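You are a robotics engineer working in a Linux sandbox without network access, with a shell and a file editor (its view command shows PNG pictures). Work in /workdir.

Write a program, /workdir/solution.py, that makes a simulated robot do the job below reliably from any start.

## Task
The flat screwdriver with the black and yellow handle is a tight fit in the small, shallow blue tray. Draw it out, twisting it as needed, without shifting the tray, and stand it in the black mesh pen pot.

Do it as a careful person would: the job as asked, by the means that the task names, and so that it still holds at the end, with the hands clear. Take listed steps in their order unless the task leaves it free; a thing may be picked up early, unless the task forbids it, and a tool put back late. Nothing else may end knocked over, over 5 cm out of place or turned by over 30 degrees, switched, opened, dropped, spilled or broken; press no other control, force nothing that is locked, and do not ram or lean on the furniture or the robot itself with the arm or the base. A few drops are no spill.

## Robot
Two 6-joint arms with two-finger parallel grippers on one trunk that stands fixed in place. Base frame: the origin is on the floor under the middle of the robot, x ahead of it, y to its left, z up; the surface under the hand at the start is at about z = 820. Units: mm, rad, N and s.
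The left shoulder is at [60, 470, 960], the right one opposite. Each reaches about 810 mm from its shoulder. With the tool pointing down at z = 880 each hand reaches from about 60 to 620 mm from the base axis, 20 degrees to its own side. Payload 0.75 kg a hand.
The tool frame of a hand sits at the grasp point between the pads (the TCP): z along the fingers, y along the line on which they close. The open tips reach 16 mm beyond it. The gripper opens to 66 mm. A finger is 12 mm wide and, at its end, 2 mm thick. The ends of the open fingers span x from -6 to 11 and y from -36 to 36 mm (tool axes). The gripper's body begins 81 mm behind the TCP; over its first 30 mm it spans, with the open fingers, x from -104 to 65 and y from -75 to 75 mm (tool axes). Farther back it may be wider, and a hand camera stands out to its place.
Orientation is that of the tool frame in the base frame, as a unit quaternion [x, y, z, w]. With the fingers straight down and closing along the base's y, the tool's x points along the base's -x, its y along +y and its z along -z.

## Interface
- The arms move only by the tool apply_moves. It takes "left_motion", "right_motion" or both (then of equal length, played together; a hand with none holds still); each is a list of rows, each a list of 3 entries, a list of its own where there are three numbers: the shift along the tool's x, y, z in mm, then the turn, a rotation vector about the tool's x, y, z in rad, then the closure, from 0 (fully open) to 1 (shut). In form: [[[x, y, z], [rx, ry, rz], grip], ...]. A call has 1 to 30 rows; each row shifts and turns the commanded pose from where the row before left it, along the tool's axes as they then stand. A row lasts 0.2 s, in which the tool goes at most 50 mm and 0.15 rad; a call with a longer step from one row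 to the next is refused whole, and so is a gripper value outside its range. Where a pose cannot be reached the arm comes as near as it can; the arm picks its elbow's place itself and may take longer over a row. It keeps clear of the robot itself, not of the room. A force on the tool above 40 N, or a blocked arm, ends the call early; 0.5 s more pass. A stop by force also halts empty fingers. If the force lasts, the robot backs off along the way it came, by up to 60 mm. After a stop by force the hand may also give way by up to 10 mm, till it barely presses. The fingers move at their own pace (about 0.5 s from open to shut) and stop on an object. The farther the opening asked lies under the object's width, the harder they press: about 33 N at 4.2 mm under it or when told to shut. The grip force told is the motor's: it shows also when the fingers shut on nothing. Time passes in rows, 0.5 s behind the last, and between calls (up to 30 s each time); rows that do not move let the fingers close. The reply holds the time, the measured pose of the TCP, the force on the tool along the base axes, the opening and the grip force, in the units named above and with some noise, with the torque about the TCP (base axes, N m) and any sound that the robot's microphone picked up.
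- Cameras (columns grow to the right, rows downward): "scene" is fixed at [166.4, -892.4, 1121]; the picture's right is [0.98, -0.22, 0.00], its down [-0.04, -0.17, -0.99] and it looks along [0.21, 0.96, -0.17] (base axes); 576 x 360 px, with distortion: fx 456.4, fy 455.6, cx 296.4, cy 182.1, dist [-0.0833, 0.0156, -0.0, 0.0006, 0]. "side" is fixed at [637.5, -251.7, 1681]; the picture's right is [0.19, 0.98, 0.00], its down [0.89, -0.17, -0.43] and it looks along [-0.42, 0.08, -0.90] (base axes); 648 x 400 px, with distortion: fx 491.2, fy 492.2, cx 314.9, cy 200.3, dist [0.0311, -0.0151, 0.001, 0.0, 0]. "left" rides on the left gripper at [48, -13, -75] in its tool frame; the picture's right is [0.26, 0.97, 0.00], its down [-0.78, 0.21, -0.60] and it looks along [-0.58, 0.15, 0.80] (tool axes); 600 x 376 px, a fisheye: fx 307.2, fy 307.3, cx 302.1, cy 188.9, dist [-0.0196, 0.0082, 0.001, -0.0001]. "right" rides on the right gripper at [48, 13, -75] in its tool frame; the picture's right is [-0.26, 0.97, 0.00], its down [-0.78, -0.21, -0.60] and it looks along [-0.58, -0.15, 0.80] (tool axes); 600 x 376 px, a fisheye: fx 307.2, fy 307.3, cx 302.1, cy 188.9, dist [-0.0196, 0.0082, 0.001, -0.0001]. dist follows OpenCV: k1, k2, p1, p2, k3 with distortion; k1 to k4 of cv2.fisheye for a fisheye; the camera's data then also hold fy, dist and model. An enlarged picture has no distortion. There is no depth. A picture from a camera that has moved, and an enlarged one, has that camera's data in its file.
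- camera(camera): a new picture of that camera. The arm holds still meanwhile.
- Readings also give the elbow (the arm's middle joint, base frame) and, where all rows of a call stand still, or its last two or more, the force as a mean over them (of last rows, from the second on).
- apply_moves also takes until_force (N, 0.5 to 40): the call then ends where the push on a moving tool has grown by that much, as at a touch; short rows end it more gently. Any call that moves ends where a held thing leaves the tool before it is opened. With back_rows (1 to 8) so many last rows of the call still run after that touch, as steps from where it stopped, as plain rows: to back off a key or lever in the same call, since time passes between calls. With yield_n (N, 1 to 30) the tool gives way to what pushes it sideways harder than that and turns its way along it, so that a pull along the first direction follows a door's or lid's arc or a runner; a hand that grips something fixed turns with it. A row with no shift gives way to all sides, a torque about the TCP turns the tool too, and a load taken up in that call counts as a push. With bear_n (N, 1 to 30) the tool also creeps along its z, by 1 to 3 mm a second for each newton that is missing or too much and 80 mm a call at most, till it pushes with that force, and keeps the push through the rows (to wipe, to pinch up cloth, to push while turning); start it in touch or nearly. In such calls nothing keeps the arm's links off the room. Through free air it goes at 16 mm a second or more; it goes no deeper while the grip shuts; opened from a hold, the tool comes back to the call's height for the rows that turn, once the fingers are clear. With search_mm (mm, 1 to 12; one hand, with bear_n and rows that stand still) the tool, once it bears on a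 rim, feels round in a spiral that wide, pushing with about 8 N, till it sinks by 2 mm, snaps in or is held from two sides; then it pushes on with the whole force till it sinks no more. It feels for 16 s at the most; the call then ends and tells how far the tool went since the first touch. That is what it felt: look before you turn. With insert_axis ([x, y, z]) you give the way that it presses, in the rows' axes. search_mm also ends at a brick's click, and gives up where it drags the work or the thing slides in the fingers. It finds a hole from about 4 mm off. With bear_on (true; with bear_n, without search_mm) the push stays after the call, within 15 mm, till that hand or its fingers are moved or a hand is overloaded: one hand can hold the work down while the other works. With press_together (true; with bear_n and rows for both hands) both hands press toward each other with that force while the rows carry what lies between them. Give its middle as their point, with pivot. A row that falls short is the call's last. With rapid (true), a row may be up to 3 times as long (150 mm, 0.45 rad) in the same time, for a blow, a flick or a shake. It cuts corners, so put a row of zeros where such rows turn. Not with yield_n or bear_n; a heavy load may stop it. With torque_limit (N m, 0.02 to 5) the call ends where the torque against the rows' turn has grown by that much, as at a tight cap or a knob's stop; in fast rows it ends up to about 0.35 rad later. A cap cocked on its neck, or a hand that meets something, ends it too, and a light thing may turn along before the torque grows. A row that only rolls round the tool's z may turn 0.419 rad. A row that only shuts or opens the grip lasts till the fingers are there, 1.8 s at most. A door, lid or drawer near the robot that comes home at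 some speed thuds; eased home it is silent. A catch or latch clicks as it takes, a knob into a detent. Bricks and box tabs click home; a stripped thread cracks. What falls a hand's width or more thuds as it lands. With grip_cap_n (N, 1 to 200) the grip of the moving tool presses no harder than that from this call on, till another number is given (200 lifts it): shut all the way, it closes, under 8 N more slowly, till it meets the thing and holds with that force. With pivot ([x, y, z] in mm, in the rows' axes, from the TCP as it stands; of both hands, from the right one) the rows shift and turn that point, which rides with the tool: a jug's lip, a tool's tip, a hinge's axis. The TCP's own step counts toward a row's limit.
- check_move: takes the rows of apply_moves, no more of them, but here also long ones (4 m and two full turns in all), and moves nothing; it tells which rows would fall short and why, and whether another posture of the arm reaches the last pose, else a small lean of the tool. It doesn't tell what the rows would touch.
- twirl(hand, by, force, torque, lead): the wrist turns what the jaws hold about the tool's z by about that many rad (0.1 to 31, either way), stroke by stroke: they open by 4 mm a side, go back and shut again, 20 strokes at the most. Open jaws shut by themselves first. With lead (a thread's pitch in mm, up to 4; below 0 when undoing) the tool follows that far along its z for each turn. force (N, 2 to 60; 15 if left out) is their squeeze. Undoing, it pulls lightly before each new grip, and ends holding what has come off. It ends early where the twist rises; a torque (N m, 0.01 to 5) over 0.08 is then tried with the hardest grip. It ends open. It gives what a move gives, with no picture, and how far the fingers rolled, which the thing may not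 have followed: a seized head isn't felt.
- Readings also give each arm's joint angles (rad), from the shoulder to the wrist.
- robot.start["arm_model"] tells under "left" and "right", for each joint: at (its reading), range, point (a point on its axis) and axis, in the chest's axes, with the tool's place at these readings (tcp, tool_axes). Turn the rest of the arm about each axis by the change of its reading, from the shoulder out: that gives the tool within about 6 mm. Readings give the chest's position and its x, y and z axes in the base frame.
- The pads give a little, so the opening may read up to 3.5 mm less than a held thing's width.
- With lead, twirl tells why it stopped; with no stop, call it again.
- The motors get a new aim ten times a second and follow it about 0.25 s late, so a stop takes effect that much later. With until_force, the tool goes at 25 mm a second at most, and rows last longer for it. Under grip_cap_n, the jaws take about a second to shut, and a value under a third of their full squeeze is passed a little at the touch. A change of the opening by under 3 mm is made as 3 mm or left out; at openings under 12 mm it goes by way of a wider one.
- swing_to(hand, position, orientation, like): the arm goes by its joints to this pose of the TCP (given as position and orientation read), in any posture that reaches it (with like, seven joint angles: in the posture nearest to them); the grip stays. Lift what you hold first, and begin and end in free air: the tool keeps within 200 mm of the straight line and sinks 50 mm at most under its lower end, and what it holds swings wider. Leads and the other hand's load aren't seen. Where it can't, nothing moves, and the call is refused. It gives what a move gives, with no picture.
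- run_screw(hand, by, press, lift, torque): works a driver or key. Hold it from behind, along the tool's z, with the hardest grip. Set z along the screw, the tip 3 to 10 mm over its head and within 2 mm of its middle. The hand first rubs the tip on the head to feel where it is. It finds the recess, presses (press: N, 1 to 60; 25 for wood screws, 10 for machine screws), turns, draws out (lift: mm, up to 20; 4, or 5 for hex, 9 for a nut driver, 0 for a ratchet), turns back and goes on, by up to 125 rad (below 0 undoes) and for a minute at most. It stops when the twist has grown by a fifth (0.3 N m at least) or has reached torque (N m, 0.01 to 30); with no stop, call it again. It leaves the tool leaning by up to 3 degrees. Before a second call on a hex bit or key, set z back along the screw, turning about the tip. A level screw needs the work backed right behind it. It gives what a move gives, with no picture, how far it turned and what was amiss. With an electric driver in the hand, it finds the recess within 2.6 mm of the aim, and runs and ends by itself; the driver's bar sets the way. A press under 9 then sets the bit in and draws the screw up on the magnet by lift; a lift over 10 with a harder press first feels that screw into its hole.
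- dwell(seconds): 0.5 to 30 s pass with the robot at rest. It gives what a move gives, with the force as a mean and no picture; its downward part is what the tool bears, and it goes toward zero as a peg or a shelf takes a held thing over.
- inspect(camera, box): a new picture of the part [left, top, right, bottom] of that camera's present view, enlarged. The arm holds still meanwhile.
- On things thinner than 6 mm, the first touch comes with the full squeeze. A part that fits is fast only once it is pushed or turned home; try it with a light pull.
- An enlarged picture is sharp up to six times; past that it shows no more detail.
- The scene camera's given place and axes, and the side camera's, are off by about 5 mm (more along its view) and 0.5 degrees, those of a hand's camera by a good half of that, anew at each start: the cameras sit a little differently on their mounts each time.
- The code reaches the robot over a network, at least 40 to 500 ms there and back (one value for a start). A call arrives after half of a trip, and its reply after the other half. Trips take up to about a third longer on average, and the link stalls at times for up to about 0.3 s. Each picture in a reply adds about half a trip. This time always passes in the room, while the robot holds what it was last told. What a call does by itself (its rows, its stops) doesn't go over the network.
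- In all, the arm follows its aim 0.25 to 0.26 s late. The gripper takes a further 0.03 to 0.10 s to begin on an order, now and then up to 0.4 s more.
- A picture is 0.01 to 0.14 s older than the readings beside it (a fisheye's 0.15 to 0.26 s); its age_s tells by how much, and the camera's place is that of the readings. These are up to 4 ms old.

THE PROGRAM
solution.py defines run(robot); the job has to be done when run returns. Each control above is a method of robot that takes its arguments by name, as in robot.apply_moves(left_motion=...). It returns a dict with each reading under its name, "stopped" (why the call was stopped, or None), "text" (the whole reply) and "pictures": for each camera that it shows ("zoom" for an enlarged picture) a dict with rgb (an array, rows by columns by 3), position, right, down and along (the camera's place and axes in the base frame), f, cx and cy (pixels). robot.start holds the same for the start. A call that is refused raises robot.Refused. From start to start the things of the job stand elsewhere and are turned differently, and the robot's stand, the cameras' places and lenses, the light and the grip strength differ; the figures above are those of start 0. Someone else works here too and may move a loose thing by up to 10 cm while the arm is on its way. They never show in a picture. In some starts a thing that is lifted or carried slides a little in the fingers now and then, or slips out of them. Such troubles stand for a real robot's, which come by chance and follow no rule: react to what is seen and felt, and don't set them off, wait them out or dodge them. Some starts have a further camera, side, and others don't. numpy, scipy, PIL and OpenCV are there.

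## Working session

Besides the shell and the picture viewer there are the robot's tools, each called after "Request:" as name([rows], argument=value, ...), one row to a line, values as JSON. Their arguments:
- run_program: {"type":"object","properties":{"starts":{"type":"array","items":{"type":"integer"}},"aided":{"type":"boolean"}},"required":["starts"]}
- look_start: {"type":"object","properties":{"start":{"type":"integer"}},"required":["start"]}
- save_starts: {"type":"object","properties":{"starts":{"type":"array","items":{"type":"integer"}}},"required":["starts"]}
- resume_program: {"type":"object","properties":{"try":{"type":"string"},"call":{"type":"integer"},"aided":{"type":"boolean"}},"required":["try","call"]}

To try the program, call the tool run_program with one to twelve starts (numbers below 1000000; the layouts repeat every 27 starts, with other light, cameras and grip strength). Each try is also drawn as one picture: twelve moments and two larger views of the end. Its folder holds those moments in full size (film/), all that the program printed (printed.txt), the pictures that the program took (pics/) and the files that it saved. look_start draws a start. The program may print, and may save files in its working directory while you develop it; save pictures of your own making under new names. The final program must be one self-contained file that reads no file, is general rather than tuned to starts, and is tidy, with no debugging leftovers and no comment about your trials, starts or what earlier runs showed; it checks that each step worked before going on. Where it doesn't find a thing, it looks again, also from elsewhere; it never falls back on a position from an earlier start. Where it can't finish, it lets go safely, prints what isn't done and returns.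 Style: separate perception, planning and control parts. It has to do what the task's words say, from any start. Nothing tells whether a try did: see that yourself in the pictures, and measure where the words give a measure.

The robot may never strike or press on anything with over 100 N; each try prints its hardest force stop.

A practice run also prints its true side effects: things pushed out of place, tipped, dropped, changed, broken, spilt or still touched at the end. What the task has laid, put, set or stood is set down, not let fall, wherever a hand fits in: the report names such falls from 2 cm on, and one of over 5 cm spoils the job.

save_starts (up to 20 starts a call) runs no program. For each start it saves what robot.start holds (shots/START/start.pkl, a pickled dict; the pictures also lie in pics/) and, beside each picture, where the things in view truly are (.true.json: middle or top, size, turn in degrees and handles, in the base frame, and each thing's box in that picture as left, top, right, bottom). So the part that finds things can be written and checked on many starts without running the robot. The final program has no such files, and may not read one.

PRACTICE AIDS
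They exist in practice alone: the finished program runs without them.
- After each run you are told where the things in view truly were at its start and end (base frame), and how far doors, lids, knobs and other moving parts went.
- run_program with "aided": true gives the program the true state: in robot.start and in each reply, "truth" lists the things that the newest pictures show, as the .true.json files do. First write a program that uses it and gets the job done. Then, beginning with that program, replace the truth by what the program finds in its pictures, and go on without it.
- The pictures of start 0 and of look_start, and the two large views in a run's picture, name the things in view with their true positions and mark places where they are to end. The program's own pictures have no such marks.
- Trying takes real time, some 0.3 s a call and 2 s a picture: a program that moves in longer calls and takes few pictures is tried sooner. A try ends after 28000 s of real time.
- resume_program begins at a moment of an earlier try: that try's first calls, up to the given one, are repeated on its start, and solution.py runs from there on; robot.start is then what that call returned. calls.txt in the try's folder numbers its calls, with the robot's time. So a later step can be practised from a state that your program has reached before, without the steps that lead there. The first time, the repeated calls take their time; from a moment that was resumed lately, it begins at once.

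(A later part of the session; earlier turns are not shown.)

View /workdir/dev/m1.png

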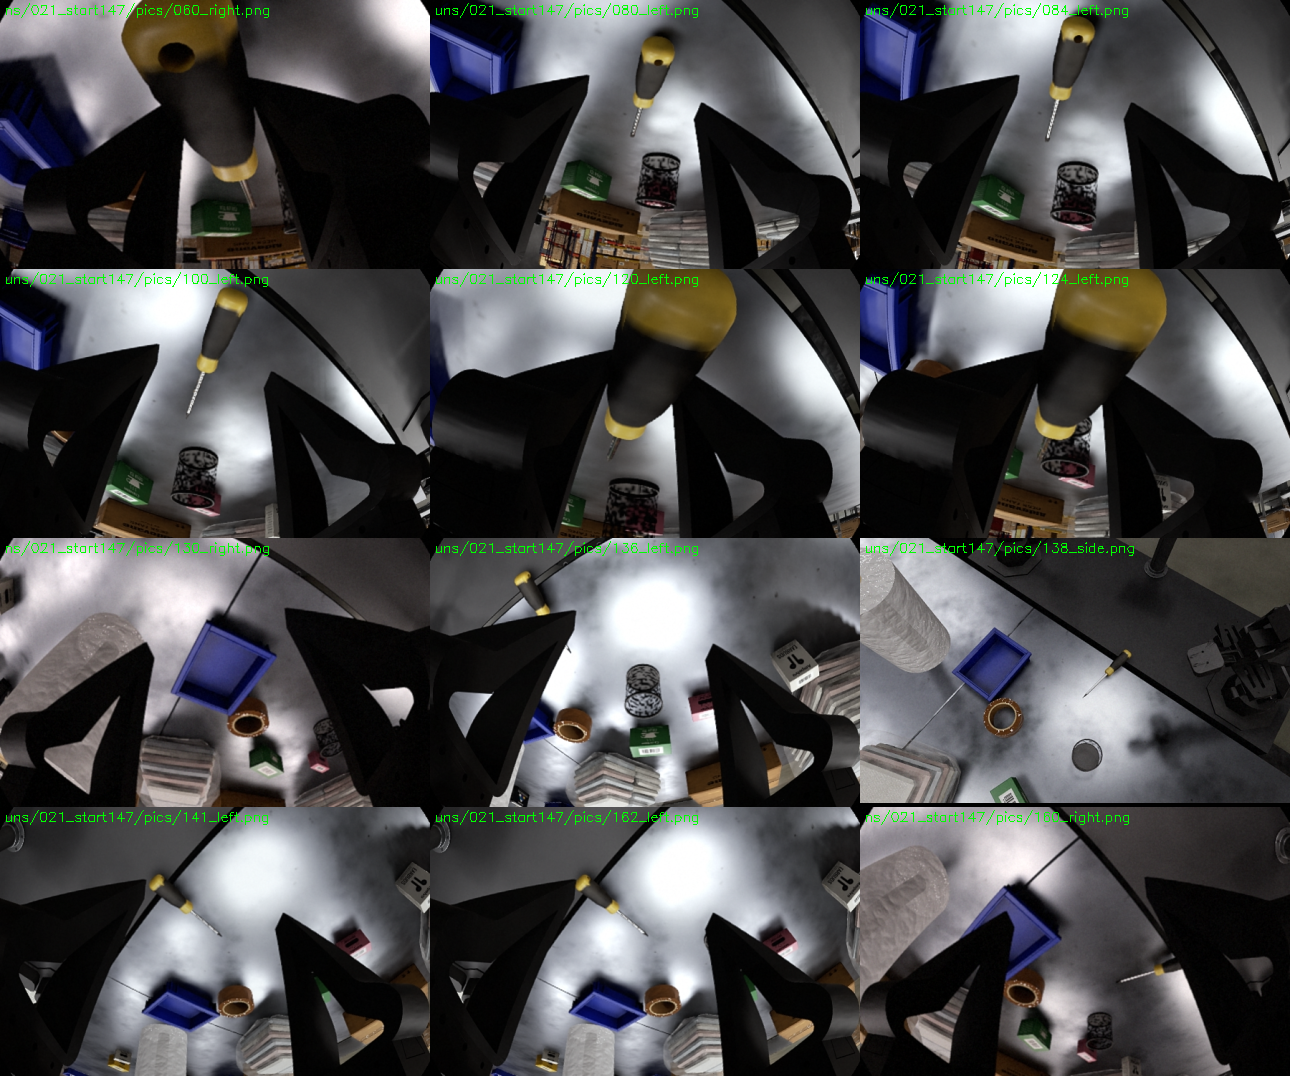

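```bash
cd /workdir && cat src/a_common.py src/c_driver.py
```

```text
"""Takes the black and yellow screwdriver out of the blue tray and stands it, tip down, in the mesh pen pot.

Perception finds the things in the pictures by fitting their shapes, planning chooses hands, poses and
paths from the arms' kinematics, and control moves the arms while it keeps looking through the hand cameras.
Lengths are in mm and angles in rad, in the base frame unless a name says otherwise.
"""
import itertools
from collections import namedtuple
from contextlib import suppress
from functools import cached_property

import cv2
import numpy as np
from scipy import ndimage
from scipy.spatial.transform import Rotation

UP = np.array([0.0, 0.0, 1.0])
TABLE_Z = 820.0
WORK_AREA = ((180.0, 780.0), (-480.0, 520.0))

# The screwdriver, by stations along its axis from the butt: a yellow cap, a black grip, a yellow collar, the blade.
DRIVER_LENGTH = 214.0
HANDLE_STATIONS = np.array([0.0, 1.0, 3.0, 6.0, 15.0, 40.0, 56.0, 65.0, 73.0, 87.0, 94.0, 99.0, 102.0, 103.5])
HANDLE_RADII = np.array([9.5, 12.5, 14.2, 15.2, 16.3, 16.4, 15.8, 14.1, 12.4, 11.7, 13.0, 12.7, 10.0, 6.5])
CAP_END, COLLAR_START = 12.7, 77.6
CAP_MIDDLE, GRIP_MIDDLE, COLLAR_MIDDLE = 7.0, 50.0, 91.0
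HANDLE_RADIUS = 16.0
# The heights of cap and collar over the table when the blade rests on something.
PROPPED_RISES = (19.0, 45.0)

TRAY_SIZE, TRAY_HEIGHT = (200.0, 160.0), 50.0
POT_RADIUS, POT_HEIGHT, POT_FLOOR = 40.0, 98.0, 4.0
POT_RING_HEIGHTS = (4.0, 94.0)

FULL_OPENING = 66.0
# The corners of a finger's outline as its hand camera sees it (tool axes, y from the pad's face).
FINGER_OUTLINE = np.array([[11.4, 12.8, -4.0], [8.3, 0.5, 16.3], [-1.7, 0.3, 15.8], [-14.1, 3.5, -20.0]])


def unit(v):
    v = np.asarray(v, float)
    return v / np.maximum(np.linalg.norm(v, axis=-1, keepdims=True), 1e-9)


def length(v):
    return np.linalg.norm(v, axis=-1)


def level(v):
    return np.asarray(v, float) * [1.0, 1.0, 0.0]


def at_height(point, z):
    return level(point) + z * UP


def heading(v):
    return float(np.arctan2(v[1], v[0]))


def bearing(angle):
    return np.stack([np.cos(angle), np.sin(angle), np.zeros_like(angle)], -1)


def turn(rotvec):
    return Rotation.from_rotvec(rotvec).as_matrix()


def rotvec_of(matrix):
    return Rotation.from_matrix(matrix).as_rotvec()


def ramp(x, low, high):
    return np.clip((x - low) / (high - low), 0.0, 1.0)


def lattice(*axes):
    return np.stack(np.meshgrid(*axes, indexing="ij"), -1)


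class Pose(namedtuple("Pose", "position axes")):
    """A frame: its origin, and its axes as the columns of a matrix."""

    def to_base(self, points):
        return self.position + np.asarray(points, float) @ self.axes.T

    def to_local(self, points):
        return (np.asarray(points, float) - self.position) @ self.axes

    def shifted(self, offset):
        return Pose(self.position + offset, self.axes)


class Driver(namedtuple("Driver", "butt axis")):
    """The screwdriver: the butt of its handle and the direction from there to its tip."""

    def at(self, station):
        return self.butt + np.multiply.outer(station, self.axis)

    @property
    def middle(self):
        return self.at(GRIP_MIDDLE)

    @property
    def tip(self):
        return self.at(DRIVER_LENGTH)

    def seen_from(self, pose):
        return Driver(pose.to_local(self.butt), self.axis @ pose.axes)

    def carried_by(self, pose):
        return Driver(pose.to_base(self.butt), pose.axes @ self.axis)


def render_yellow(origin, rays, driver, girth, blur):
    """How yellow each ray would look if the handle, its radii scaled by girth, lay as given."""
    offset = origin - driver.butt
    along = rays @ driver.axis
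    across = np.maximum(1.0 - along**2, 0.01)
    start = offset @ driver.axis
    nearest = -(rays @ offset - start * along) / across
    miss2 = np.maximum(offset @ offset - start**2 - nearest**2 * across, 0.0)
    depth = np.outer(np.sqrt(1.0 / across), np.linspace(-19.0, 19.0, 21))
    station = (start + nearest * along)[:, None] + depth * along[:, None]
    radial = np.sqrt(miss2[:, None] + depth**2 * across[:, None])
    outside = np.maximum(radial - girth * np.interp(station, HANDLE_STATIONS, HANDLE_RADII),
                         np.maximum(-station, station - HANDLE_STATIONS[-1]))
    rows = np.arange(len(rays))
    entered = outside < 0
    hit = entered.any(1)
    first = np.where(hit, entered.argmax(1), outside.argmin(1))
    before = np.maximum(first - 1, 0)
    back = np.where(hit, -outside[rows, first] / np.maximum(outside[rows, before] - outside[rows, first], 1e-6), 0.0)
    met = station[rows, first] + np.clip(back, 0, 1) * (station[rows, before] - station[rows, first])
    band = ramp(np.maximum(CAP_END - met, met - COLLAR_START), -1.5 * blur, 1.5 * blur)
    return band * ramp(outside.min(1), blur, -blur)


def handle_pixels(view, driver, margin):
    """An even spread of pixels over the two yellow ends and what lies round them."""
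    square = lattice(*[np.linspace(-1.0, 1.0, 36)] * 2).reshape(-1, 2)
    disc = 1.1 * (HANDLE_RADIUS + 4.0 + margin) * square[length(square) <= 1.0]
    ends = driver.at(np.array([CAP_MIDDLE, COLLAR_MIDDLE]))
    pixels = np.concatenate([view.project(end) + disc * view.pixels_per_mm(end) for end in ends])
    return pixels[view.contains(pixels)]


def fit_driver(view, guess, range_sigma, slant_sigma):
    """Fits the handle's yellow ends to the picture. Gives the screwdriver and how well it fits, from 0 to 1.

    The sigmas tell how far the guess is trusted in what one picture shows least: the distance from the
    camera, and the slant toward it."""
    sight = unit(guess.middle - view.pose.position)
    side = unit(np.cross(guess.axis, sight))
    shifts, slants = np.array([side, np.cross(sight, side), sight]), np.array([side, np.cross(side, guess.axis)])
    sigma = np.array([30.0, 30.0, range_sigma, 0.3, slant_sigma, 0.02])

    def decode(x):
        axis = unit(guess.axis + x[3:5] @ slants)
        return Driver(guess.middle + x[:3] @ shifts - GRIP_MIDDLE * axis, axis), 1.0 + x[5]

    x = np.zeros(6)
    scale = view.pixels_per_mm(guess.middle)
    for blur, margin in ((5.0, 14.0), (2.5, 7.0), (max(1.0, 1.2 / scale), 3.0)):
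        pixels = handle_pixels(view, decode(x)[0], margin)
        if len(pixels) < 600:
            return guess, 0.0
        seen, rays = sample(blurred(view.yellow, 0.45 * blur * scale), pixels), view.rays(pixels)

        def misfit(x):
            return np.concatenate([render_yellow(view.pose.position, rays, *decode(x), blur) - seen, x / sigma])

        steps = np.array([1.0, 1.0, 1.0, 0.01, 0.01, 0.02]) * blur * 0.3
        for _ in range(8):
            error = misfit(x)
            slopes = np.stack([(misfit(x + d) - error) / h for d, h in zip(np.diag(steps), steps)], 1)
            change = np.linalg.lstsq(slopes, -error, rcond=None)[0]
            x = x + change / max(1.0, np.abs(change / steps).max() / 8.0)
            if np.abs(change / steps).max() < 0.4:
                break
    driver, girth = decode(x)
    drawn = render_yellow(view.pose.position, rays, driver, girth, blur)
    cap, collar = view.project(driver.at(np.array([CAP_MIDDLE, COLLAR_MIDDLE])))
    at_cap = length(pixels - cap) < length(pixels - collar)
    overlaps = [np.minimum(drawn, seen)[end].sum() / max(np.maximum(drawn, seen)[end].sum(), 1.0)
                for end in (at_cap, ~at_cap)]
    return driver, float(np.sqrt(np.prod(overlaps)))


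def black_grip(view, driver):
    """Near 1 where the stretch between the yellow ends is colourless and darker than they are."""
    grip = view.project(driver.at(np.linspace(38.0, 58.0, 7)))
    ends = view.project(driver.at(np.array([CAP_MIDDLE, COLLAR_MIDDLE])))
    red = blurred(view.colour[..., 0], 1.0)
    darker = ramp(np.median(sample(red, grip)) / (sample(red, ends).max() + 1.0), 1.1, 0.8)
    return darker * ramp(np.median(sample(view.vivid, grip)), 1.0, 0.6)


def thin_line(view, driver, stations):
    """The contrast of the plainest thin line that runs close along the screwdriver's axis at the given stations."""
    side = unit(np.cross(driver.axis, driver.middle - view.pose.position))
    strips = driver.at(stations)[:, None] + np.outer(np.arange(-15.0, 15.1, 1.0), side)
    shade = sample(view.shade, view.project(strips))
    ridge = ndimage.maximum_filter1d(np.abs(2 * shade[:, 4:-4] - shade[:, :-8] - shade[:, 8:]), 5, axis=1)
    return np.percentile(ridge, 30, axis=0).max()


def right_way_round(view, driver):
    """1, or less where the blade shows at the end that is taken for the butt."""
    beyond = np.linspace(12.0, 85.0, 12)
    reversal = thin_line(view, driver, -beyond) - thin_line(view, driver, HANDLE_STATIONS[-1] + beyond)
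    return 1.0 - 0.4 * ramp(reversal, 0.3, 0.7)


def recognise(view, guess, range_sigma, slant_sigma):
    """Like fit_driver, but the fit counts only as far as the grip looks black."""
    driver, fit = fit_driver(view, guess, range_sigma, slant_sigma)
    return driver, fit * black_grip(view, driver)


def best_fit(fits):
    return max(fits, key=lambda entry: entry[1], default=(None, 0.0))


def yellow_blobs(view, most=10):
    """The middles and areas (pixels) of the yellow patches, largest first."""
    mask = cv2.morphologyEx((view.yellow > 0.5).astype(np.uint8), cv2.MORPH_CLOSE, np.ones((3, 3), np.uint8))
    _, _, stats, middles = cv2.connectedComponentsWithStats(mask)
    blobs = []
    for middle, area in zip(middles[1:], stats[1:, cv2.CC_STAT_AREA]):
        spots = np.concatenate([view.on_level(middle, TABLE_Z + rise) for rise in (HANDLE_RADIUS, 65.0)])
        sizes = [area / view.pixels_per_mm(spot) ** 2 for spot in spots if in_work_area(spot)]
        if area >= 10 and any(60 < size < 2000 for size in sizes):
            blobs.append((middle, area))
    return [middle for middle, _ in sorted(blobs, key=lambda blob: -blob[1])[:most]]


def in_work_area(point):
    return all(low <= value <= high for value, (low, high) in zip(point, WORK_AREA))


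def driver_guesses(view, propped):
    """Places of the screwdriver that pairs of yellow patches suggest, the likeliest first. It lies level, on the
    table or across the tray, or else with its blade propped up."""
    spacing = COLLAR_MIDDLE - CAP_MIDDLE
    guesses = []
    for pair in itertools.permutations(yellow_blobs(view), 2):
        on_blue = blue_around(view, np.mean(pair, 0), 0.6 * length(pair[0] - pair[1]))
        rises = PROPPED_RISES if propped else [TRAY_HEIGHT + 10.0 if on_blue else HANDLE_RADIUS] * 2
        cap, collar = view.on_level(pair, TABLE_Z + np.reshape(rises, (2, 1)))
        axis = unit(collar - cap)
        guess = Driver((cap + collar) / 2 - (CAP_MIDDLE + spacing / 2) * axis, axis)
        mismatch = abs(np.log(length(collar - cap) / spacing))
        if mismatch < 0.5 and black_grip(view, guess) > 0.3:
            guesses.append((mismatch, guess))
    return [guess for _, guess in sorted(guesses, key=lambda entry: entry[0])[:8]]


def find_driver(view):
    """Searches the whole picture for the lying screwdriver. Gives it and its fit."""
    fits = []
    for propped in (False, True):
        for guess in driver_guesses(view, propped):
            driver, fit = recognise(view, guess, 6.0, 0.05)
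            fits.append((driver, fit * right_way_round(view, driver)))
        if best_fit(fits)[1] > GOOD_FIT:
            break
    return best_fit(fits)


def track_driver(view, last_seen):
    """Fits the lying screwdriver near where it was last seen, or else anywhere in the picture."""
    fits = [fit_driver(view, last_seen, 15.0, 0.08)]
    if fits[0][1] < GOOD_FIT:
        found, fit = find_driver(view)
        if fit > POOR_FIT:
            fits.append(fit_driver(view, found, 15.0, 0.08))
    return best_fit(fits)


def blue_around(view, pixel, radius):
    circle = pixel + radius * bearing(np.linspace(0.0, 2 * np.pi, 24, endpoint=False))[:, :2]
    return sample(view.blue, circle).mean() > 0.25
```

```bash
cd /workdir && cat src/f_plan.py
```

```text
# ---------------------------------------------------------------- planning

JOINT_LOW = np.array([-3.054, -1.815, 0.035, -3.054, -1.83, -3.054])
JOINT_HIGH = np.array([3.054, 1.22, 3.106, 3.054, 2.199, 3.054])
UPPER_ARM, FOREARM, HAND = np.array([59.55, 0.0, 300.0]), 300.0, 199.8
EASY_REACH, COMFORTABLE = 560.0, 0.1

GRASP_STATION, GRASP_RISE = 53.0, 4.0
# In order of preference; those past pi take the handle from the blade's side.
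GRASP_ANGLES = (0.35, 0.5, 0.2, 0.6, 0.0, np.pi + 0.35, np.pi + 0.2, np.pi)
# The steps toward a grasp (tool axes), from each of which the hand camera shows the whole handle.
APPROACH = ((26.0, 0.0, -145.0), (16.0, 0.0, -73.0), (2.0, 0.0, -32.0), (0.0, 0.0, 0.0))
LIFT = 150.0
TRAY_MARGIN, MOST_OVERREACH = 70.0, 30.0

LEAN, TIP_OFFSET = 0.21, 3.0
VIEWING_HEIGHT, TIP_HEIGHTS = POT_HEIGHT + 55.0, (POT_HEIGHT + 22.0, POT_HEIGHT - 30.0, 25.0)
GAP_OFFSET = 28.0
SEARCH_PATTERN = ((0, 0), (0, 75), (0, -75), (-70, -75), (-70, 0), (-70, 75), (70, 75), (70, 0), (70, -75))
WITHDRAWAL = 110.0

READY_RADIUS, READY_RISE = 230.0, 200.0
LOOKOUTS, PARKED = (0.72, 0.3, 1.1), 0.1
SAFE_Z = TABLE_Z + 140.0
HAND_CORNERS = lattice([-110.0, 65.0], [-75.0, 75.0], [-105.0]).reshape(-1, 3)
WRIST_CORNERS = lattice([-45.0, 45.0], [-45.0, 45.0], [-HAND]).reshape(-1, 3)


def about_y(angle):
    c, s = np.cos(angle), np.sin(angle)
    return np.array([[c, 0.0, s], [0.0, 1.0, 0.0], [-s, 0.0, c]])


def about_z(angle):
    c, s = np.cos(angle), np.sin(angle)
    return np.array([[c, -s, 0.0], [s, c, 0.0], [0.0, 0.0, 1.0]])


class Kinematics:
    """One arm's geometry. Its six joints are: swing, shoulder, elbow, forearm roll, wrist bend, tool roll."""

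    def __init__(self, side, chest):
        self.inward = 1.0 if side == "right" else -1.0
        self.shoulder = np.asarray(chest, float) + [60.0, -470.0 * self.inward, 0.0]

    def pose(self, joints):
        swing, shoulder, elbow, roll, bend, spin = joints
        upper = about_z(self.inward * swing) @ about_y(shoulder)
        fore = upper @ about_y(elbow)
        axes = fore @ about_z(self.inward * roll) @ about_y(bend) @ about_z(self.inward * spin)
        return Pose(self.shoulder + upper @ UPPER_ARM + FOREARM * fore[:, 2] + HAND * axes[:, 2], axes)

    def postures(self, pose):
        """The sets of joint angles, within their limits, that reach the pose."""
        wrist = pose.position - HAND * pose.axes[:, 2] - self.shoulder
        upper, crank = length(UPPER_ARM), np.arctan2(UPPER_ARM[0], UPPER_ARM[2])
        cosine = (wrist @ wrist - upper**2 - FOREARM**2) / (2 * upper * FOREARM)
        if abs(cosine) > 1.0:
            return []
        fold, swing = np.arccos(cosine), heading(wrist)
        shoulder = (np.arctan2(np.hypot(wrist[0], wrist[1]), wrist[2]) - crank
                    - np.arctan2(FOREARM * np.sin(fold), upper + FOREARM * cosine))
        rest = (about_z(swing) @ about_y(shoulder + fold + crank)).T @ pose.axes
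        found = [np.array([self.inward * swing, shoulder, fold + crank,
                           self.inward * np.arctan2(flip * rest[1, 2], flip * rest[0, 2]),
                           flip * np.arccos(np.clip(rest[2, 2], -1.0, 1.0)),
                           self.inward * np.arctan2(flip * rest[2, 1], -flip * rest[2, 0])]) for flip in (1.0, -1.0)]
        return [joints for joints in found if np.all((joints > JOINT_LOW) & (joints < JOINT_HIGH))]

    def track(self, poses, joints):
        """The postures that pass through the poses from the given one on, or None if there is no smooth way."""
        path = []
        for pose in poses:
            nearest = min(self.postures(pose), key=lambda other: np.abs(other - joints).max(), default=None)
            if nearest is None or np.abs(nearest - joints).max() > 1.2:
                return None
            path.append(joints := nearest)
        return path

    def best_track(self, poses):
        """The comfort of the best way through the poses (below zero if there is none), and its first posture."""
        paths = [self.track(poses, first) for first in self.postures(poses[0])]
        rated = [(min(map(comfort, path)), path[0]) for path in paths if path]
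        return max(rated, key=lambda entry: min(entry[0], COMFORTABLE) + 0.01 * np.sign(entry[1][4]),
                   default=(-1.0, None))

    def raised(self, pose, rise):
        """The pose that much higher, and drawn toward the shoulder where that would stretch the arm."""
        wrist = pose.position - HAND * pose.axes[:, 2] - self.shoulder
        span = np.sqrt(max(max(length(wrist), EASY_REACH) ** 2 - (wrist[2] + rise) ** 2, 0.0))
        return pose.shifted(rise * UP - max(length(level(wrist)) - span, 0.0) * unit(level(wrist)))

    def ready(self, swing):
        """A drawn-in posture, high over the table, in which the hand camera overlooks it."""
        direction = self.inward * swing
        position = self.shoulder + READY_RADIUS * bearing(direction) + READY_RISE * UP
        return self.postures(Pose(position, about_z(direction) @ about_y(np.pi)))[0]


def comfort(joints):
    """How far (rad) a posture keeps from the joint limits, a stretched or folded elbow and a straight wrist."""
    return min((joints - JOINT_LOW).min(), (JOINT_HIGH - joints).min(),
               (joints[2] - 0.7) / 2, 2.7 - joints[2], abs(joints[4]) - 0.2)


def straight_path(start, end, step, turn_step=0.08):
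    swing = rotvec_of(end.axes @ start.axes.T)
    count = int(max(1.0, np.ceil(length(end.position - start.position) / step), np.ceil(length(swing) / turn_step)))
    return [Pose(start.position + share * (end.position - start.position), turn(share * swing) @ start.axes)
            for share in np.linspace(0.0, 1.0, count + 1)[1:]]


def transit_path(kinematics, start, end, held):
    """Postures from start to end, joint by joint, raised where the hand or what it holds would dip."""
    outline = np.vstack([HAND_CORNERS, [0.0, 0.0, 16.0]] + ([held.butt, held.tip] if held else []))
    path = [start + share * (end - start) for share in np.linspace(0.0, 1.0, int(np.abs(end - start).max() / 0.08) + 2)]
    lowest = [kinematics.pose(joints).to_base(outline)[:, 2].min() for joints in path]
    floors = np.minimum(np.linspace(lowest[0], lowest[-1], len(path)), SAFE_Z)
    for k, (joints, dip) in enumerate(zip(path, floors - lowest)):
        raised = kinematics.track([kinematics.pose(joints).shifted(dip * UP)], joints) if dip > 1.0 else None
        if raised and np.abs(raised[0] - joints).max() < 0.4:
            path[k] = raised[0]
    return path[1:]


def nominal_hold(angle):
    """The screwdriver in the tool frame, between the pads. At angle 0 its tip points away from the hand camera."""
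    axis = np.array([-np.cos(angle), 0.0, np.sin(angle)])
    beyond = np.sign(np.cos(angle)) * np.array([np.sin(angle), 0.0, np.cos(angle)])
    return Driver(GRASP_RISE * beyond - GRASP_STATION * axis, axis)


def grasp_hold(angle, driver):
    """The hold to aim for. Where the far end is propped up, the hand does not lean with it but stays upright."""
    slope = np.sign(np.cos(angle)) * np.arcsin(driver.axis[2])
    return nominal_hold(angle - max(slope - 0.1, 0.0))


def carrying_pose(held, driver, across):
    """The tool pose that puts the held screwdriver as given, with the pads closing along across."""
    def frame(axis, side):
        normal = unit(np.cross(axis, side))
        return np.stack([axis, np.cross(normal, axis), normal], 1)

    axes = frame(driver.axis, across) @ frame(held.axis, np.array([0.0, 1.0, 0.0])).T
    return Pose(driver.butt - axes @ held.butt, axes)


def lying_pose(held, driver):
    """The tool pose, from above, round the handle of a lying screwdriver."""
    return carrying_pose(held, driver, np.sign(held.axis[0]) * np.cross(driver.axis, UP))


def approach_poses(held, driver):
    """The tool poses that lead down to a lying screwdriver, the last of them round its handle."""
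    pose = lying_pose(held, driver)
    return [Pose(pose.to_base(offset), pose.axes) for offset in APPROACH]


def standing_pose(held, pot, facing, tip_height):
    """The tool pose with the tip over the pot's middle. The deeper the tip, the more the handle leans away
    from the hand, so that the blade is close to the far rim and comes to rest on it when it is let go."""
    ahead = bearing(facing)
    lean_to_see = np.clip(0.4 - np.arcsin(held.axis[2]), 0.0, LEAN)
    lean = max(LEAN * ramp(tip_height, VIEWING_HEIGHT, TIP_HEIGHTS[-1]), lean_to_see)
    axis = -np.cos(lean) * UP - np.sin(lean) * ahead
    tip = pot + TIP_OFFSET * ahead + tip_height * UP
    return carrying_pose(held, Driver(tip - DRIVER_LENGTH * axis, axis), np.cross(ahead, UP))


def viewing_poses(kinematics, held, pot, facing):
    """Tool poses from which to look for the pot. From the first, the hand camera, which sits to one side,
    shows the given place midway between the fingers; the others lie round it."""
    pose, ahead = standing_pose(held, pot, facing, VIEWING_HEIGHT), bearing(facing)
    outward = kinematics.inward * np.cross(ahead, UP)
    return [pose.shifted(along * ahead + (GAP_OFFSET + across) * outward) for along, across in SEARCH_PATTERN]


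def withdrawn(pose):
    return pose.shifted(-WITHDRAWAL * pose.axes[:, 2])


Plan = namedtuple("Plan", "comfort posture choice")
Table = namedtuple("Table", "edge tray pot clutter")


def plan_grasp(kinematics, driver, angle):
    poses = approach_poses(grasp_hold(angle, driver), driver)
    return Plan(*kinematics.best_track(poses + [kinematics.raised(poses[-1], LIFT)]), angle)


def rate_standing(kinematics, held, pot, facing):
    poses = [standing_pose(held, pot, facing, height) for height in TIP_HEIGHTS + (0.0,)]
    first = viewing_poses(kinematics, held, pot, facing)[0]
    return Plan(*kinematics.best_track([first, *poses, withdrawn(poses[-1])]), facing)


def plan_standing(kinematics, held, pot, tried=()):
    """Chooses the way the hand faces at the pot: from the robot's side of it, with the wrist well bent."""
    radial = heading(pot - kinematics.shoulder)
    facings = radial - kinematics.inward * np.arange(-0.3, 1.25, 0.1)
    plans = [rate_standing(kinematics, held, pot, facing) for facing in facings
             if all(abs(facing - other) > 0.25 for other in tried)]
    return max(plans, key=lambda plan: min(plan.comfort, 0.3) - 0.03 * abs(plan.choice), default=Plan(-1.0, None, None))


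def overreach(poses, tray):
    """How far the hand goes out past the tray's outer side, where tall things may stand."""
    offsets = np.vstack([pose.to_base(np.vstack([HAND_CORNERS, WRIST_CORNERS])) for pose in poses]) - tray
    beside = np.sign(tray[1]) * offsets[:, 1] - TRAY_SIZE[1] / 2 - TRAY_MARGIN
    return max(np.minimum(offsets[:, 0] + TRAY_SIZE[0] / 2 - TRAY_MARGIN, beside).max(), 0.0)


def plan_pick(arms, driver, pot, tray):
    """Chooses the hand and the grasp, if possible one that can also stand the screwdriver in the pot."""
    options = []
    for (rank, angle), arm in itertools.product(enumerate(GRASP_ANGLES), arms):
        hold, plan = grasp_hold(angle, driver), plan_grasp(arm.kinematics, driver, angle)
        risk = overreach(approach_poses(hold, driver), tray) / MOST_OVERREACH
        if plan.comfort > -0.1 and risk < 1.0:
            onward = sees_tip(hold) and plan_standing(arm.kinematics, hold, pot).comfort > COMFORTABLE
            ease = 10.0 * min(plan.comfort, COMFORTABLE) + 0.1 * plan.comfort
            options.append((ease + 1.2 * onward - 0.2 * rank - 5.0 * risk, arm, plan))
    return max(options, key=lambda option: option[0])[1:] if options else (None, None)


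def sees_tip(held):
    """Whether the hand camera shows the tip, and the pot under it, with the screwdriver held so."""
    return held.axis[0] < 0.0 and 0.17 < held.axis[2] < 0.72 and 25.0 < -held.butt @ held.axis < 72.0


def plan_rest(giver, held, taker, table):
    """Chooses where to lay the screwdriver down: on bare table, in easy reach of both hands, best pointing ahead."""
    fingers = lattice(np.linspace(-10.0, 105.0, 6), np.linspace(-50.0, 50.0, 5)).reshape(-1, 2)
    blade = lattice(np.linspace(125.0, 225.0, 6), [-12.0, 12.0]).reshape(-1, 2)
    body = lattice(np.linspace(-110.0, 70.0, 6), [-80.0, 0.0, 80.0]).reshape(-1, 2)
    options = []
    for x, y, yaw in lattice(table.edge + np.arange(45.0, 170.0, 20.0), np.arange(-200.0, 201.0, 20.0),
                             np.arange(-1.4, 1.41, 0.2)).reshape(-1, 3):
        driver = Driver(np.array([x, y, TABLE_Z + HANDLE_RADIUS]), bearing(yaw))
        low, high = (driver.at(part[:, 0]) + np.outer(part[:, 1], np.cross(UP, driver.axis))
                     for part in (np.vstack([fingers, blade]), body))
        pose = lying_pose(held, driver)
        room = min(length(level(np.vstack([low, high, pose.to_base(HAND_CORNERS)]) - table.pot)).min() - POT_RADIUS,
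                   length(np.maximum(np.abs(low - table.tray)[:, :2] - np.array(TRAY_SIZE) / 2, 0.0)).min(),
                   x - table.edge - 20.0)
        if room < 15.0 or abs(driver.tip[1]) > 330.0:
            continue
        giving, posture = giver.best_track([giver.raised(pose, LIFT), pose])
        ease = min(giving, plan_grasp(taker, driver, GRASP_ANGLES[0]).comfort, 0.18) if giving > -0.1 else giving
        if ease > -0.1:
            mess = table.clutter(low)
            merit = ease + min(room, 50.0) / 250.0 - mess.mean() - 0.2 * mess.max() - 0.5 * (abs(yaw) > 0.7)
            options.append((merit, Plan(ease, posture, driver)))
    return max(options, key=lambda option: option[0])[1] if options else None
```

```bash
cd /workdir && cat src/h_job.py
```

```text
class Job:
    """The steps of the job. Each checks its outcome and raises Setback where it is not as it should be."""

    def __init__(self, robot):
        self.robot = robot
        self.arms = [Arm(robot, "right"), Arm(robot, "left")]
        self.fixed_cameras = [name for name in ("scene", "side") if name in robot.start["pictures"]]
        self.pot = self.tray = self.table_edge = self.way_back = None
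        self.tried_facings = []
        self.left_at_pot = False

    @property
    def holder(self):
        return next((arm for arm in self.arms if arm.held), None)

    def other(self, arm):
        return self.arms[1 - self.arms.index(arm)]

    def next_step(self):
        """Does the step that is due. Tells whether the job is done."""
        if self.holder:
            self.deliver(self.holder)
        elif self.left_at_pot and self.confirm():
            return True
        else:
            self.pick(self.arms, self.survey())
        return False

    def deliver(self, arm):
        """Stands the screwdriver in the pot, or lays it down for the other hand or for a better grasp."""
        other = self.other(arm)
        plan = plan_standing(arm.kinematics, arm.held, self.pot, self.tried_facings)
        possible = sees_tip(arm.held) and plan.comfort > -0.1 and len(self.tried_facings) < 2
        afresh = {taker: min(plan_standing(taker.kinematics, nominal_hold(GRASP_ANGLES[0]), self.pot).comfort,
                             COMFORTABLE / 2) for taker in (arm, other)}
        if not possible or plan.comfort < afresh[other]:
            table = self.survey_table()
            for taker in [other] if possible else sorted(afresh, key=afresh.get, reverse=True):
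                rest = plan_rest(arm.kinematics, arm.held, taker.kinematics, table)
                if rest:
                    self.lay_down(arm, rest)
                    return self.pick([taker], rest.choice)
        if not possible:
            self.tried_facings = []
            arm.retire(LOOKOUTS[1])
            raise Setback("there is no free place to lay the screwdriver down")
        return self.stand(arm, plan)

    def fixed_views(self):
        return [View(self.robot.camera(camera=name)["pictures"][name]) for name in self.fixed_cameras]

    def hand_views(self, swing):
        """Pictures of the table from the hands that are free."""
        views = []
        for arm in self.arms:
            if not arm.held:
                arm.retire(swing)
                views.append(arm.look(study=len(arm.finger_evidence) < 2))
        return views

    def survey(self):
        """Finds the screwdriver, which it gives, the pot and the tray, from further places while one is missing."""
        views, driver, pot = [], None, None
        for swing in LOOKOUTS:
            overhead = self.hand_views(swing)
            views = overhead + (views or self.fixed_views())
            if driver is None:
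                found, fit = best_fit(map(find_driver, views if swing == LOOKOUTS[-1] else overhead))
                driver = found if fit > GOOD_FIT else self.follow_hint(views)
            pot = find_pot(views) if pot is None else pot
            if driver is not None and pot is not None:
                tray = find_tray(views)
                self.pot, self.tray = pot, at_height(driver.middle, TABLE_Z) if tray is None else tray
                self.table_edge = find_table_edge(views, self.tray)
                return driver
        raise Setback("the screwdriver was not found" if driver is None else "the pen pot was not found")

    def follow_hint(self, views):
        """Turns a hand camera to where any picture hints at the screwdriver, and finds it from there."""
        hint, fit = best_fit(map(find_driver, views))
        if fit < 0.3:
            return None
        for arm in sorted(self.arms, key=lambda arm: length(hint.middle - arm.kinematics.shoulder)):
            swing = arm.kinematics.inward * heading(hint.middle - arm.kinematics.shoulder)
            arm.retire(np.clip(swing, PARKED, max(LOOKOUTS)))
            driver, fit = find_driver(arm.look())
            if fit > FAIR_FIT:
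                return driver
        return None

    def survey_table(self):
        """Looks with the free hand and the fixed cameras for the pot and for what else stands on the table."""
        views = self.hand_views(LOOKOUTS[0]) + self.fixed_views()
        pot = find_pot(views)
        self.pot = self.pot if pot is None else pot
        return Table(self.table_edge, self.tray, self.pot, clutter_map(views))

    def pick(self, arms, driver):
        """Grasps the lying screwdriver by its handle, with the best suited of the given arms, and lifts it."""
        self.tried_facings, self.left_at_pot = [], False
        arm, plan = plan_pick(arms, driver, self.pot, self.tray)
        if arm is None:
            raise Setback("the screwdriver lies out of reach")
        self.other(arm).retire(PARKED)
        arm.set_opening(APPROACH_OPENING)
        arm.travel(plan.posture)
        hold = self.approach(arm, plan.choice, driver)
        self.way_back = plan._replace(choice=hold.carried_by(arm.pose))
        arm.set_opening(0.0)
        arm.held = hold
        try:
            before = arm.look_at_load()
        except Setback:
            self.let_go(arm)
            raise
        self.draw_out(arm, before)

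    def approach(self, arm, angle, driver):
        """Steps down to the handle, with a look at each step, till it lies midway between the open fingers.
        Gives the hold that shutting them will make."""
        stage, last = 0, len(APPROACH) - 1
        for look in range(16):
            seen, fit = track_driver(arm.look(study=look == 0), driver)
            if fit < FAIR_FIT or seen.axis @ driver.axis < np.cos(0.8):
                raise Setback("the screwdriver does not lie as it did")
            moved = length(seen.middle - driver.middle) > 12.0 or seen.axis @ driver.axis < np.cos(0.15)
            driver, hold = seen, grasp_hold(angle, seen)
            poses = approach_poses(hold, driver)
            if moved and stage > 0:
                arm.rise(poses[0].position[2])
                stage = 0
            elif stage == last and arm.is_at(poses[last], np.array([4.0, 1.0, 3.0]) * (1.0 + look / 10.0)):
                return hold
            elif stage == last or arm.is_at(poses[stage], (30.0, 10.0, 6.0)[stage]):
                stage = min(stage + 1, last)
            tolerance = [3.0, 0.7, 2.0] if stage == last else [4.0, 2.5, 4.0]
            arm.settle(poses[stage], tolerance, (25.0, 20.0, 12.0, 8.0)[stage])
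        raise Setback("the fingers could not be centred on the handle")

    def draw_out(self, arm, before):
        """Lifts the screwdriver slowly, and with a twist about its axis if the tray comes along."""
        grasp = arm.pose
        driver = arm.held.carried_by(grasp)
        for twist in (0.0, 0.2, -0.2):
            if twist:
                arm.glide(grasp, 4.0)
                arm.glide(Pose(grasp.position + 4.0 * UP, turn(twist * driver.axis) @ grasp.axes), 2.0)
            arm.settle(Pose(grasp.position + 30.0 * UP, arm.pose.axes), 8.0, 5.0)
            if not tray_came_along(before, arm.look_at_load()):
                arm.rise(grasp.position[2] + LIFT)
                arm.look_at_load()
                return
        arm.glide(grasp, 4.0)
        self.let_go(arm)
        raise Setback("the screwdriver does not come free of the tray")

    def lay_down(self, arm, plan):
        """Lays the screwdriver on the table."""
        self.other(arm).retire(PARKED)
        arm.travel(plan.posture)
        for rise in (60.0, 20.0):
            with suppress(Setback):
                arm.look_at_load()
            arm.settle(arm.kinematics.raised(lying_pose(arm.held, plan.choice), rise), 6.0)
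        if not arm.touch_down(lying_pose(arm.held, plan.choice)):
            raise Setback("the screwdriver did not come to rest on the table")
        self.let_go(arm)

    def let_go(self, arm):
        """Opens the fingers round the lying screwdriver and leaves it upward."""
        arm.held = None
        arm.set_opening(APPROACH_OPENING)
        arm.rise(TABLE_Z + 200.0)

    def stand(self, arm, plan):
        """Lowers the tip into the pot, sets it on the floor and lets go."""
        facing = plan.choice
        self.tried_facings.append(facing)
        self.other(arm).retire(PARKED)
        arm.travel(plan.posture)
        if not self.scan_for_pot(arm, facing):
            self.seek_pot(arm)
        elif rate_standing(arm.kinematics, arm.held, self.pot, facing).comfort > -0.1:
            self.enter_pot(arm, facing)
            if not arm.touch_down(standing_pose(arm.held, self.pot, facing, POT_FLOOR)):
                raise Setback("the tip did not reach the floor of the pot")
            arm.held, self.left_at_pot = None, True
            arm.set_opening(FULL_OPENING)
            arm.glide(withdrawn(arm.pose), 10.0)

    def spot_pot(self, arm, reach):
        """Looks past the screwdriver for the pot, within reach of the tip. Tells whether it is there."""
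        view = arm.look_at_load()
        foot, evidence = fit_pot(view, arm.pose.to_base(arm.held.tip), reach)
        if evidence > GOOD_POT:
            self.pot = foot
        return evidence > GOOD_POT

    def scan_for_pot(self, arm, facing):
        """Looks for the pot where it was last seen, then round that place. Tells whether it was found."""
        for pose in viewing_poses(arm.kinematics, arm.held, self.pot, facing):
            if arm.kinematics.track(straight_path(arm.pose, pose, 20.0), arm.joints):
                if not arm.is_at(pose, 15.0):
                    arm.glide(pose)
                if self.spot_pot(arm, 110.0):
                    return True
        return False

    def seek_pot(self, arm):
        """Draws the loaded hand out of the way and looks for the pot with the other cameras."""
        arm.retire(LOOKOUTS[1])
        views = self.fixed_views()
        for swing in LOOKOUTS:
            views += self.hand_views(swing)
            pot = find_pot(views)
            if pot is not None:
                self.pot = pot
                return
        raise Setback("the pen pot was not found")

    def enter_pot(self, arm, facing):
        """Steps down into the pot, each step only when a look shows the tip over its middle."""
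        for height, tolerance in zip(TIP_HEIGHTS, (7.0, 9.0, 7.0)):
            for _ in range(5):
                arm.settle(standing_pose(arm.held, self.pot, facing, height), 3.5, 12.0)
                if not self.spot_pot(arm, 110.0 if height > POT_HEIGHT else 30.0):
                    raise Setback("the pen pot is not under the tip")
                aim = standing_pose(arm.held, self.pot, facing, height)
                if length(level(arm.pose.to_base(arm.held.tip) - aim.to_base(arm.held.tip))) < tolerance:
                    break
            else:
                raise Setback("the tip could not be centred in the pot")

    def confirm(self):
        """Takes the hands away and tells whether the screwdriver is seen standing in the pot by itself."""
        for arm in self.arms:
            arm.rise(TABLE_Z + 290.0)
        return any(find_driver_in_pot(view, self.pot)[1] > POOR_FIT
                   for swing in LOOKOUTS for view in self.hand_views(swing) + self.fixed_views())

    def recover(self):
        """Brings the hands up into free air after a setback, and notes if the screwdriver has been lost."""
        for arm in self.arms:
            with suppress(Setback):
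                hanging = arm.held is not None and arm.held.carried_by(arm.pose).axis[2] < -0.5
                if arm.held:
                    arm.set_opening(0.0)
                    if not arm.grips_handle():
                        arm.held, self.left_at_pot = None, hanging
                arm.rise(TABLE_Z + (320.0 if hanging else 200.0))

    def give_up(self):
        """Lays down what is still held, if need be where it was taken from, and takes the hands away."""
        if arm := self.holder:
            with suppress(Setback):
                rest = plan_rest(arm.kinematics, arm.held, arm.kinematics, self.survey_table())
                self.lay_down(arm, rest or self.way_back)
        for arm in self.arms:
            with suppress(Setback):
                if not arm.held:
                    arm.retire(PARKED)


def run(robot):
    job = Job(robot)
    troubles = []
    for _ in range(MOST_STEPS):
        try:
            if job.next_step():
                print("Done: the screwdriver stands in the pen pot.")
                return
        except Setback as setback:
            print(f"Setback: {setback}.")
            troubles.append(str(setback))
            job.recover()
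            if troubles.count(troubles[-1]) >= MOST_REPEATS or sum(arm.stops for arm in job.arms) >= MOST_STOPS:
                break
    job.give_up()
    print("Not done: the screwdriver does not stand in the pen pot.")
```

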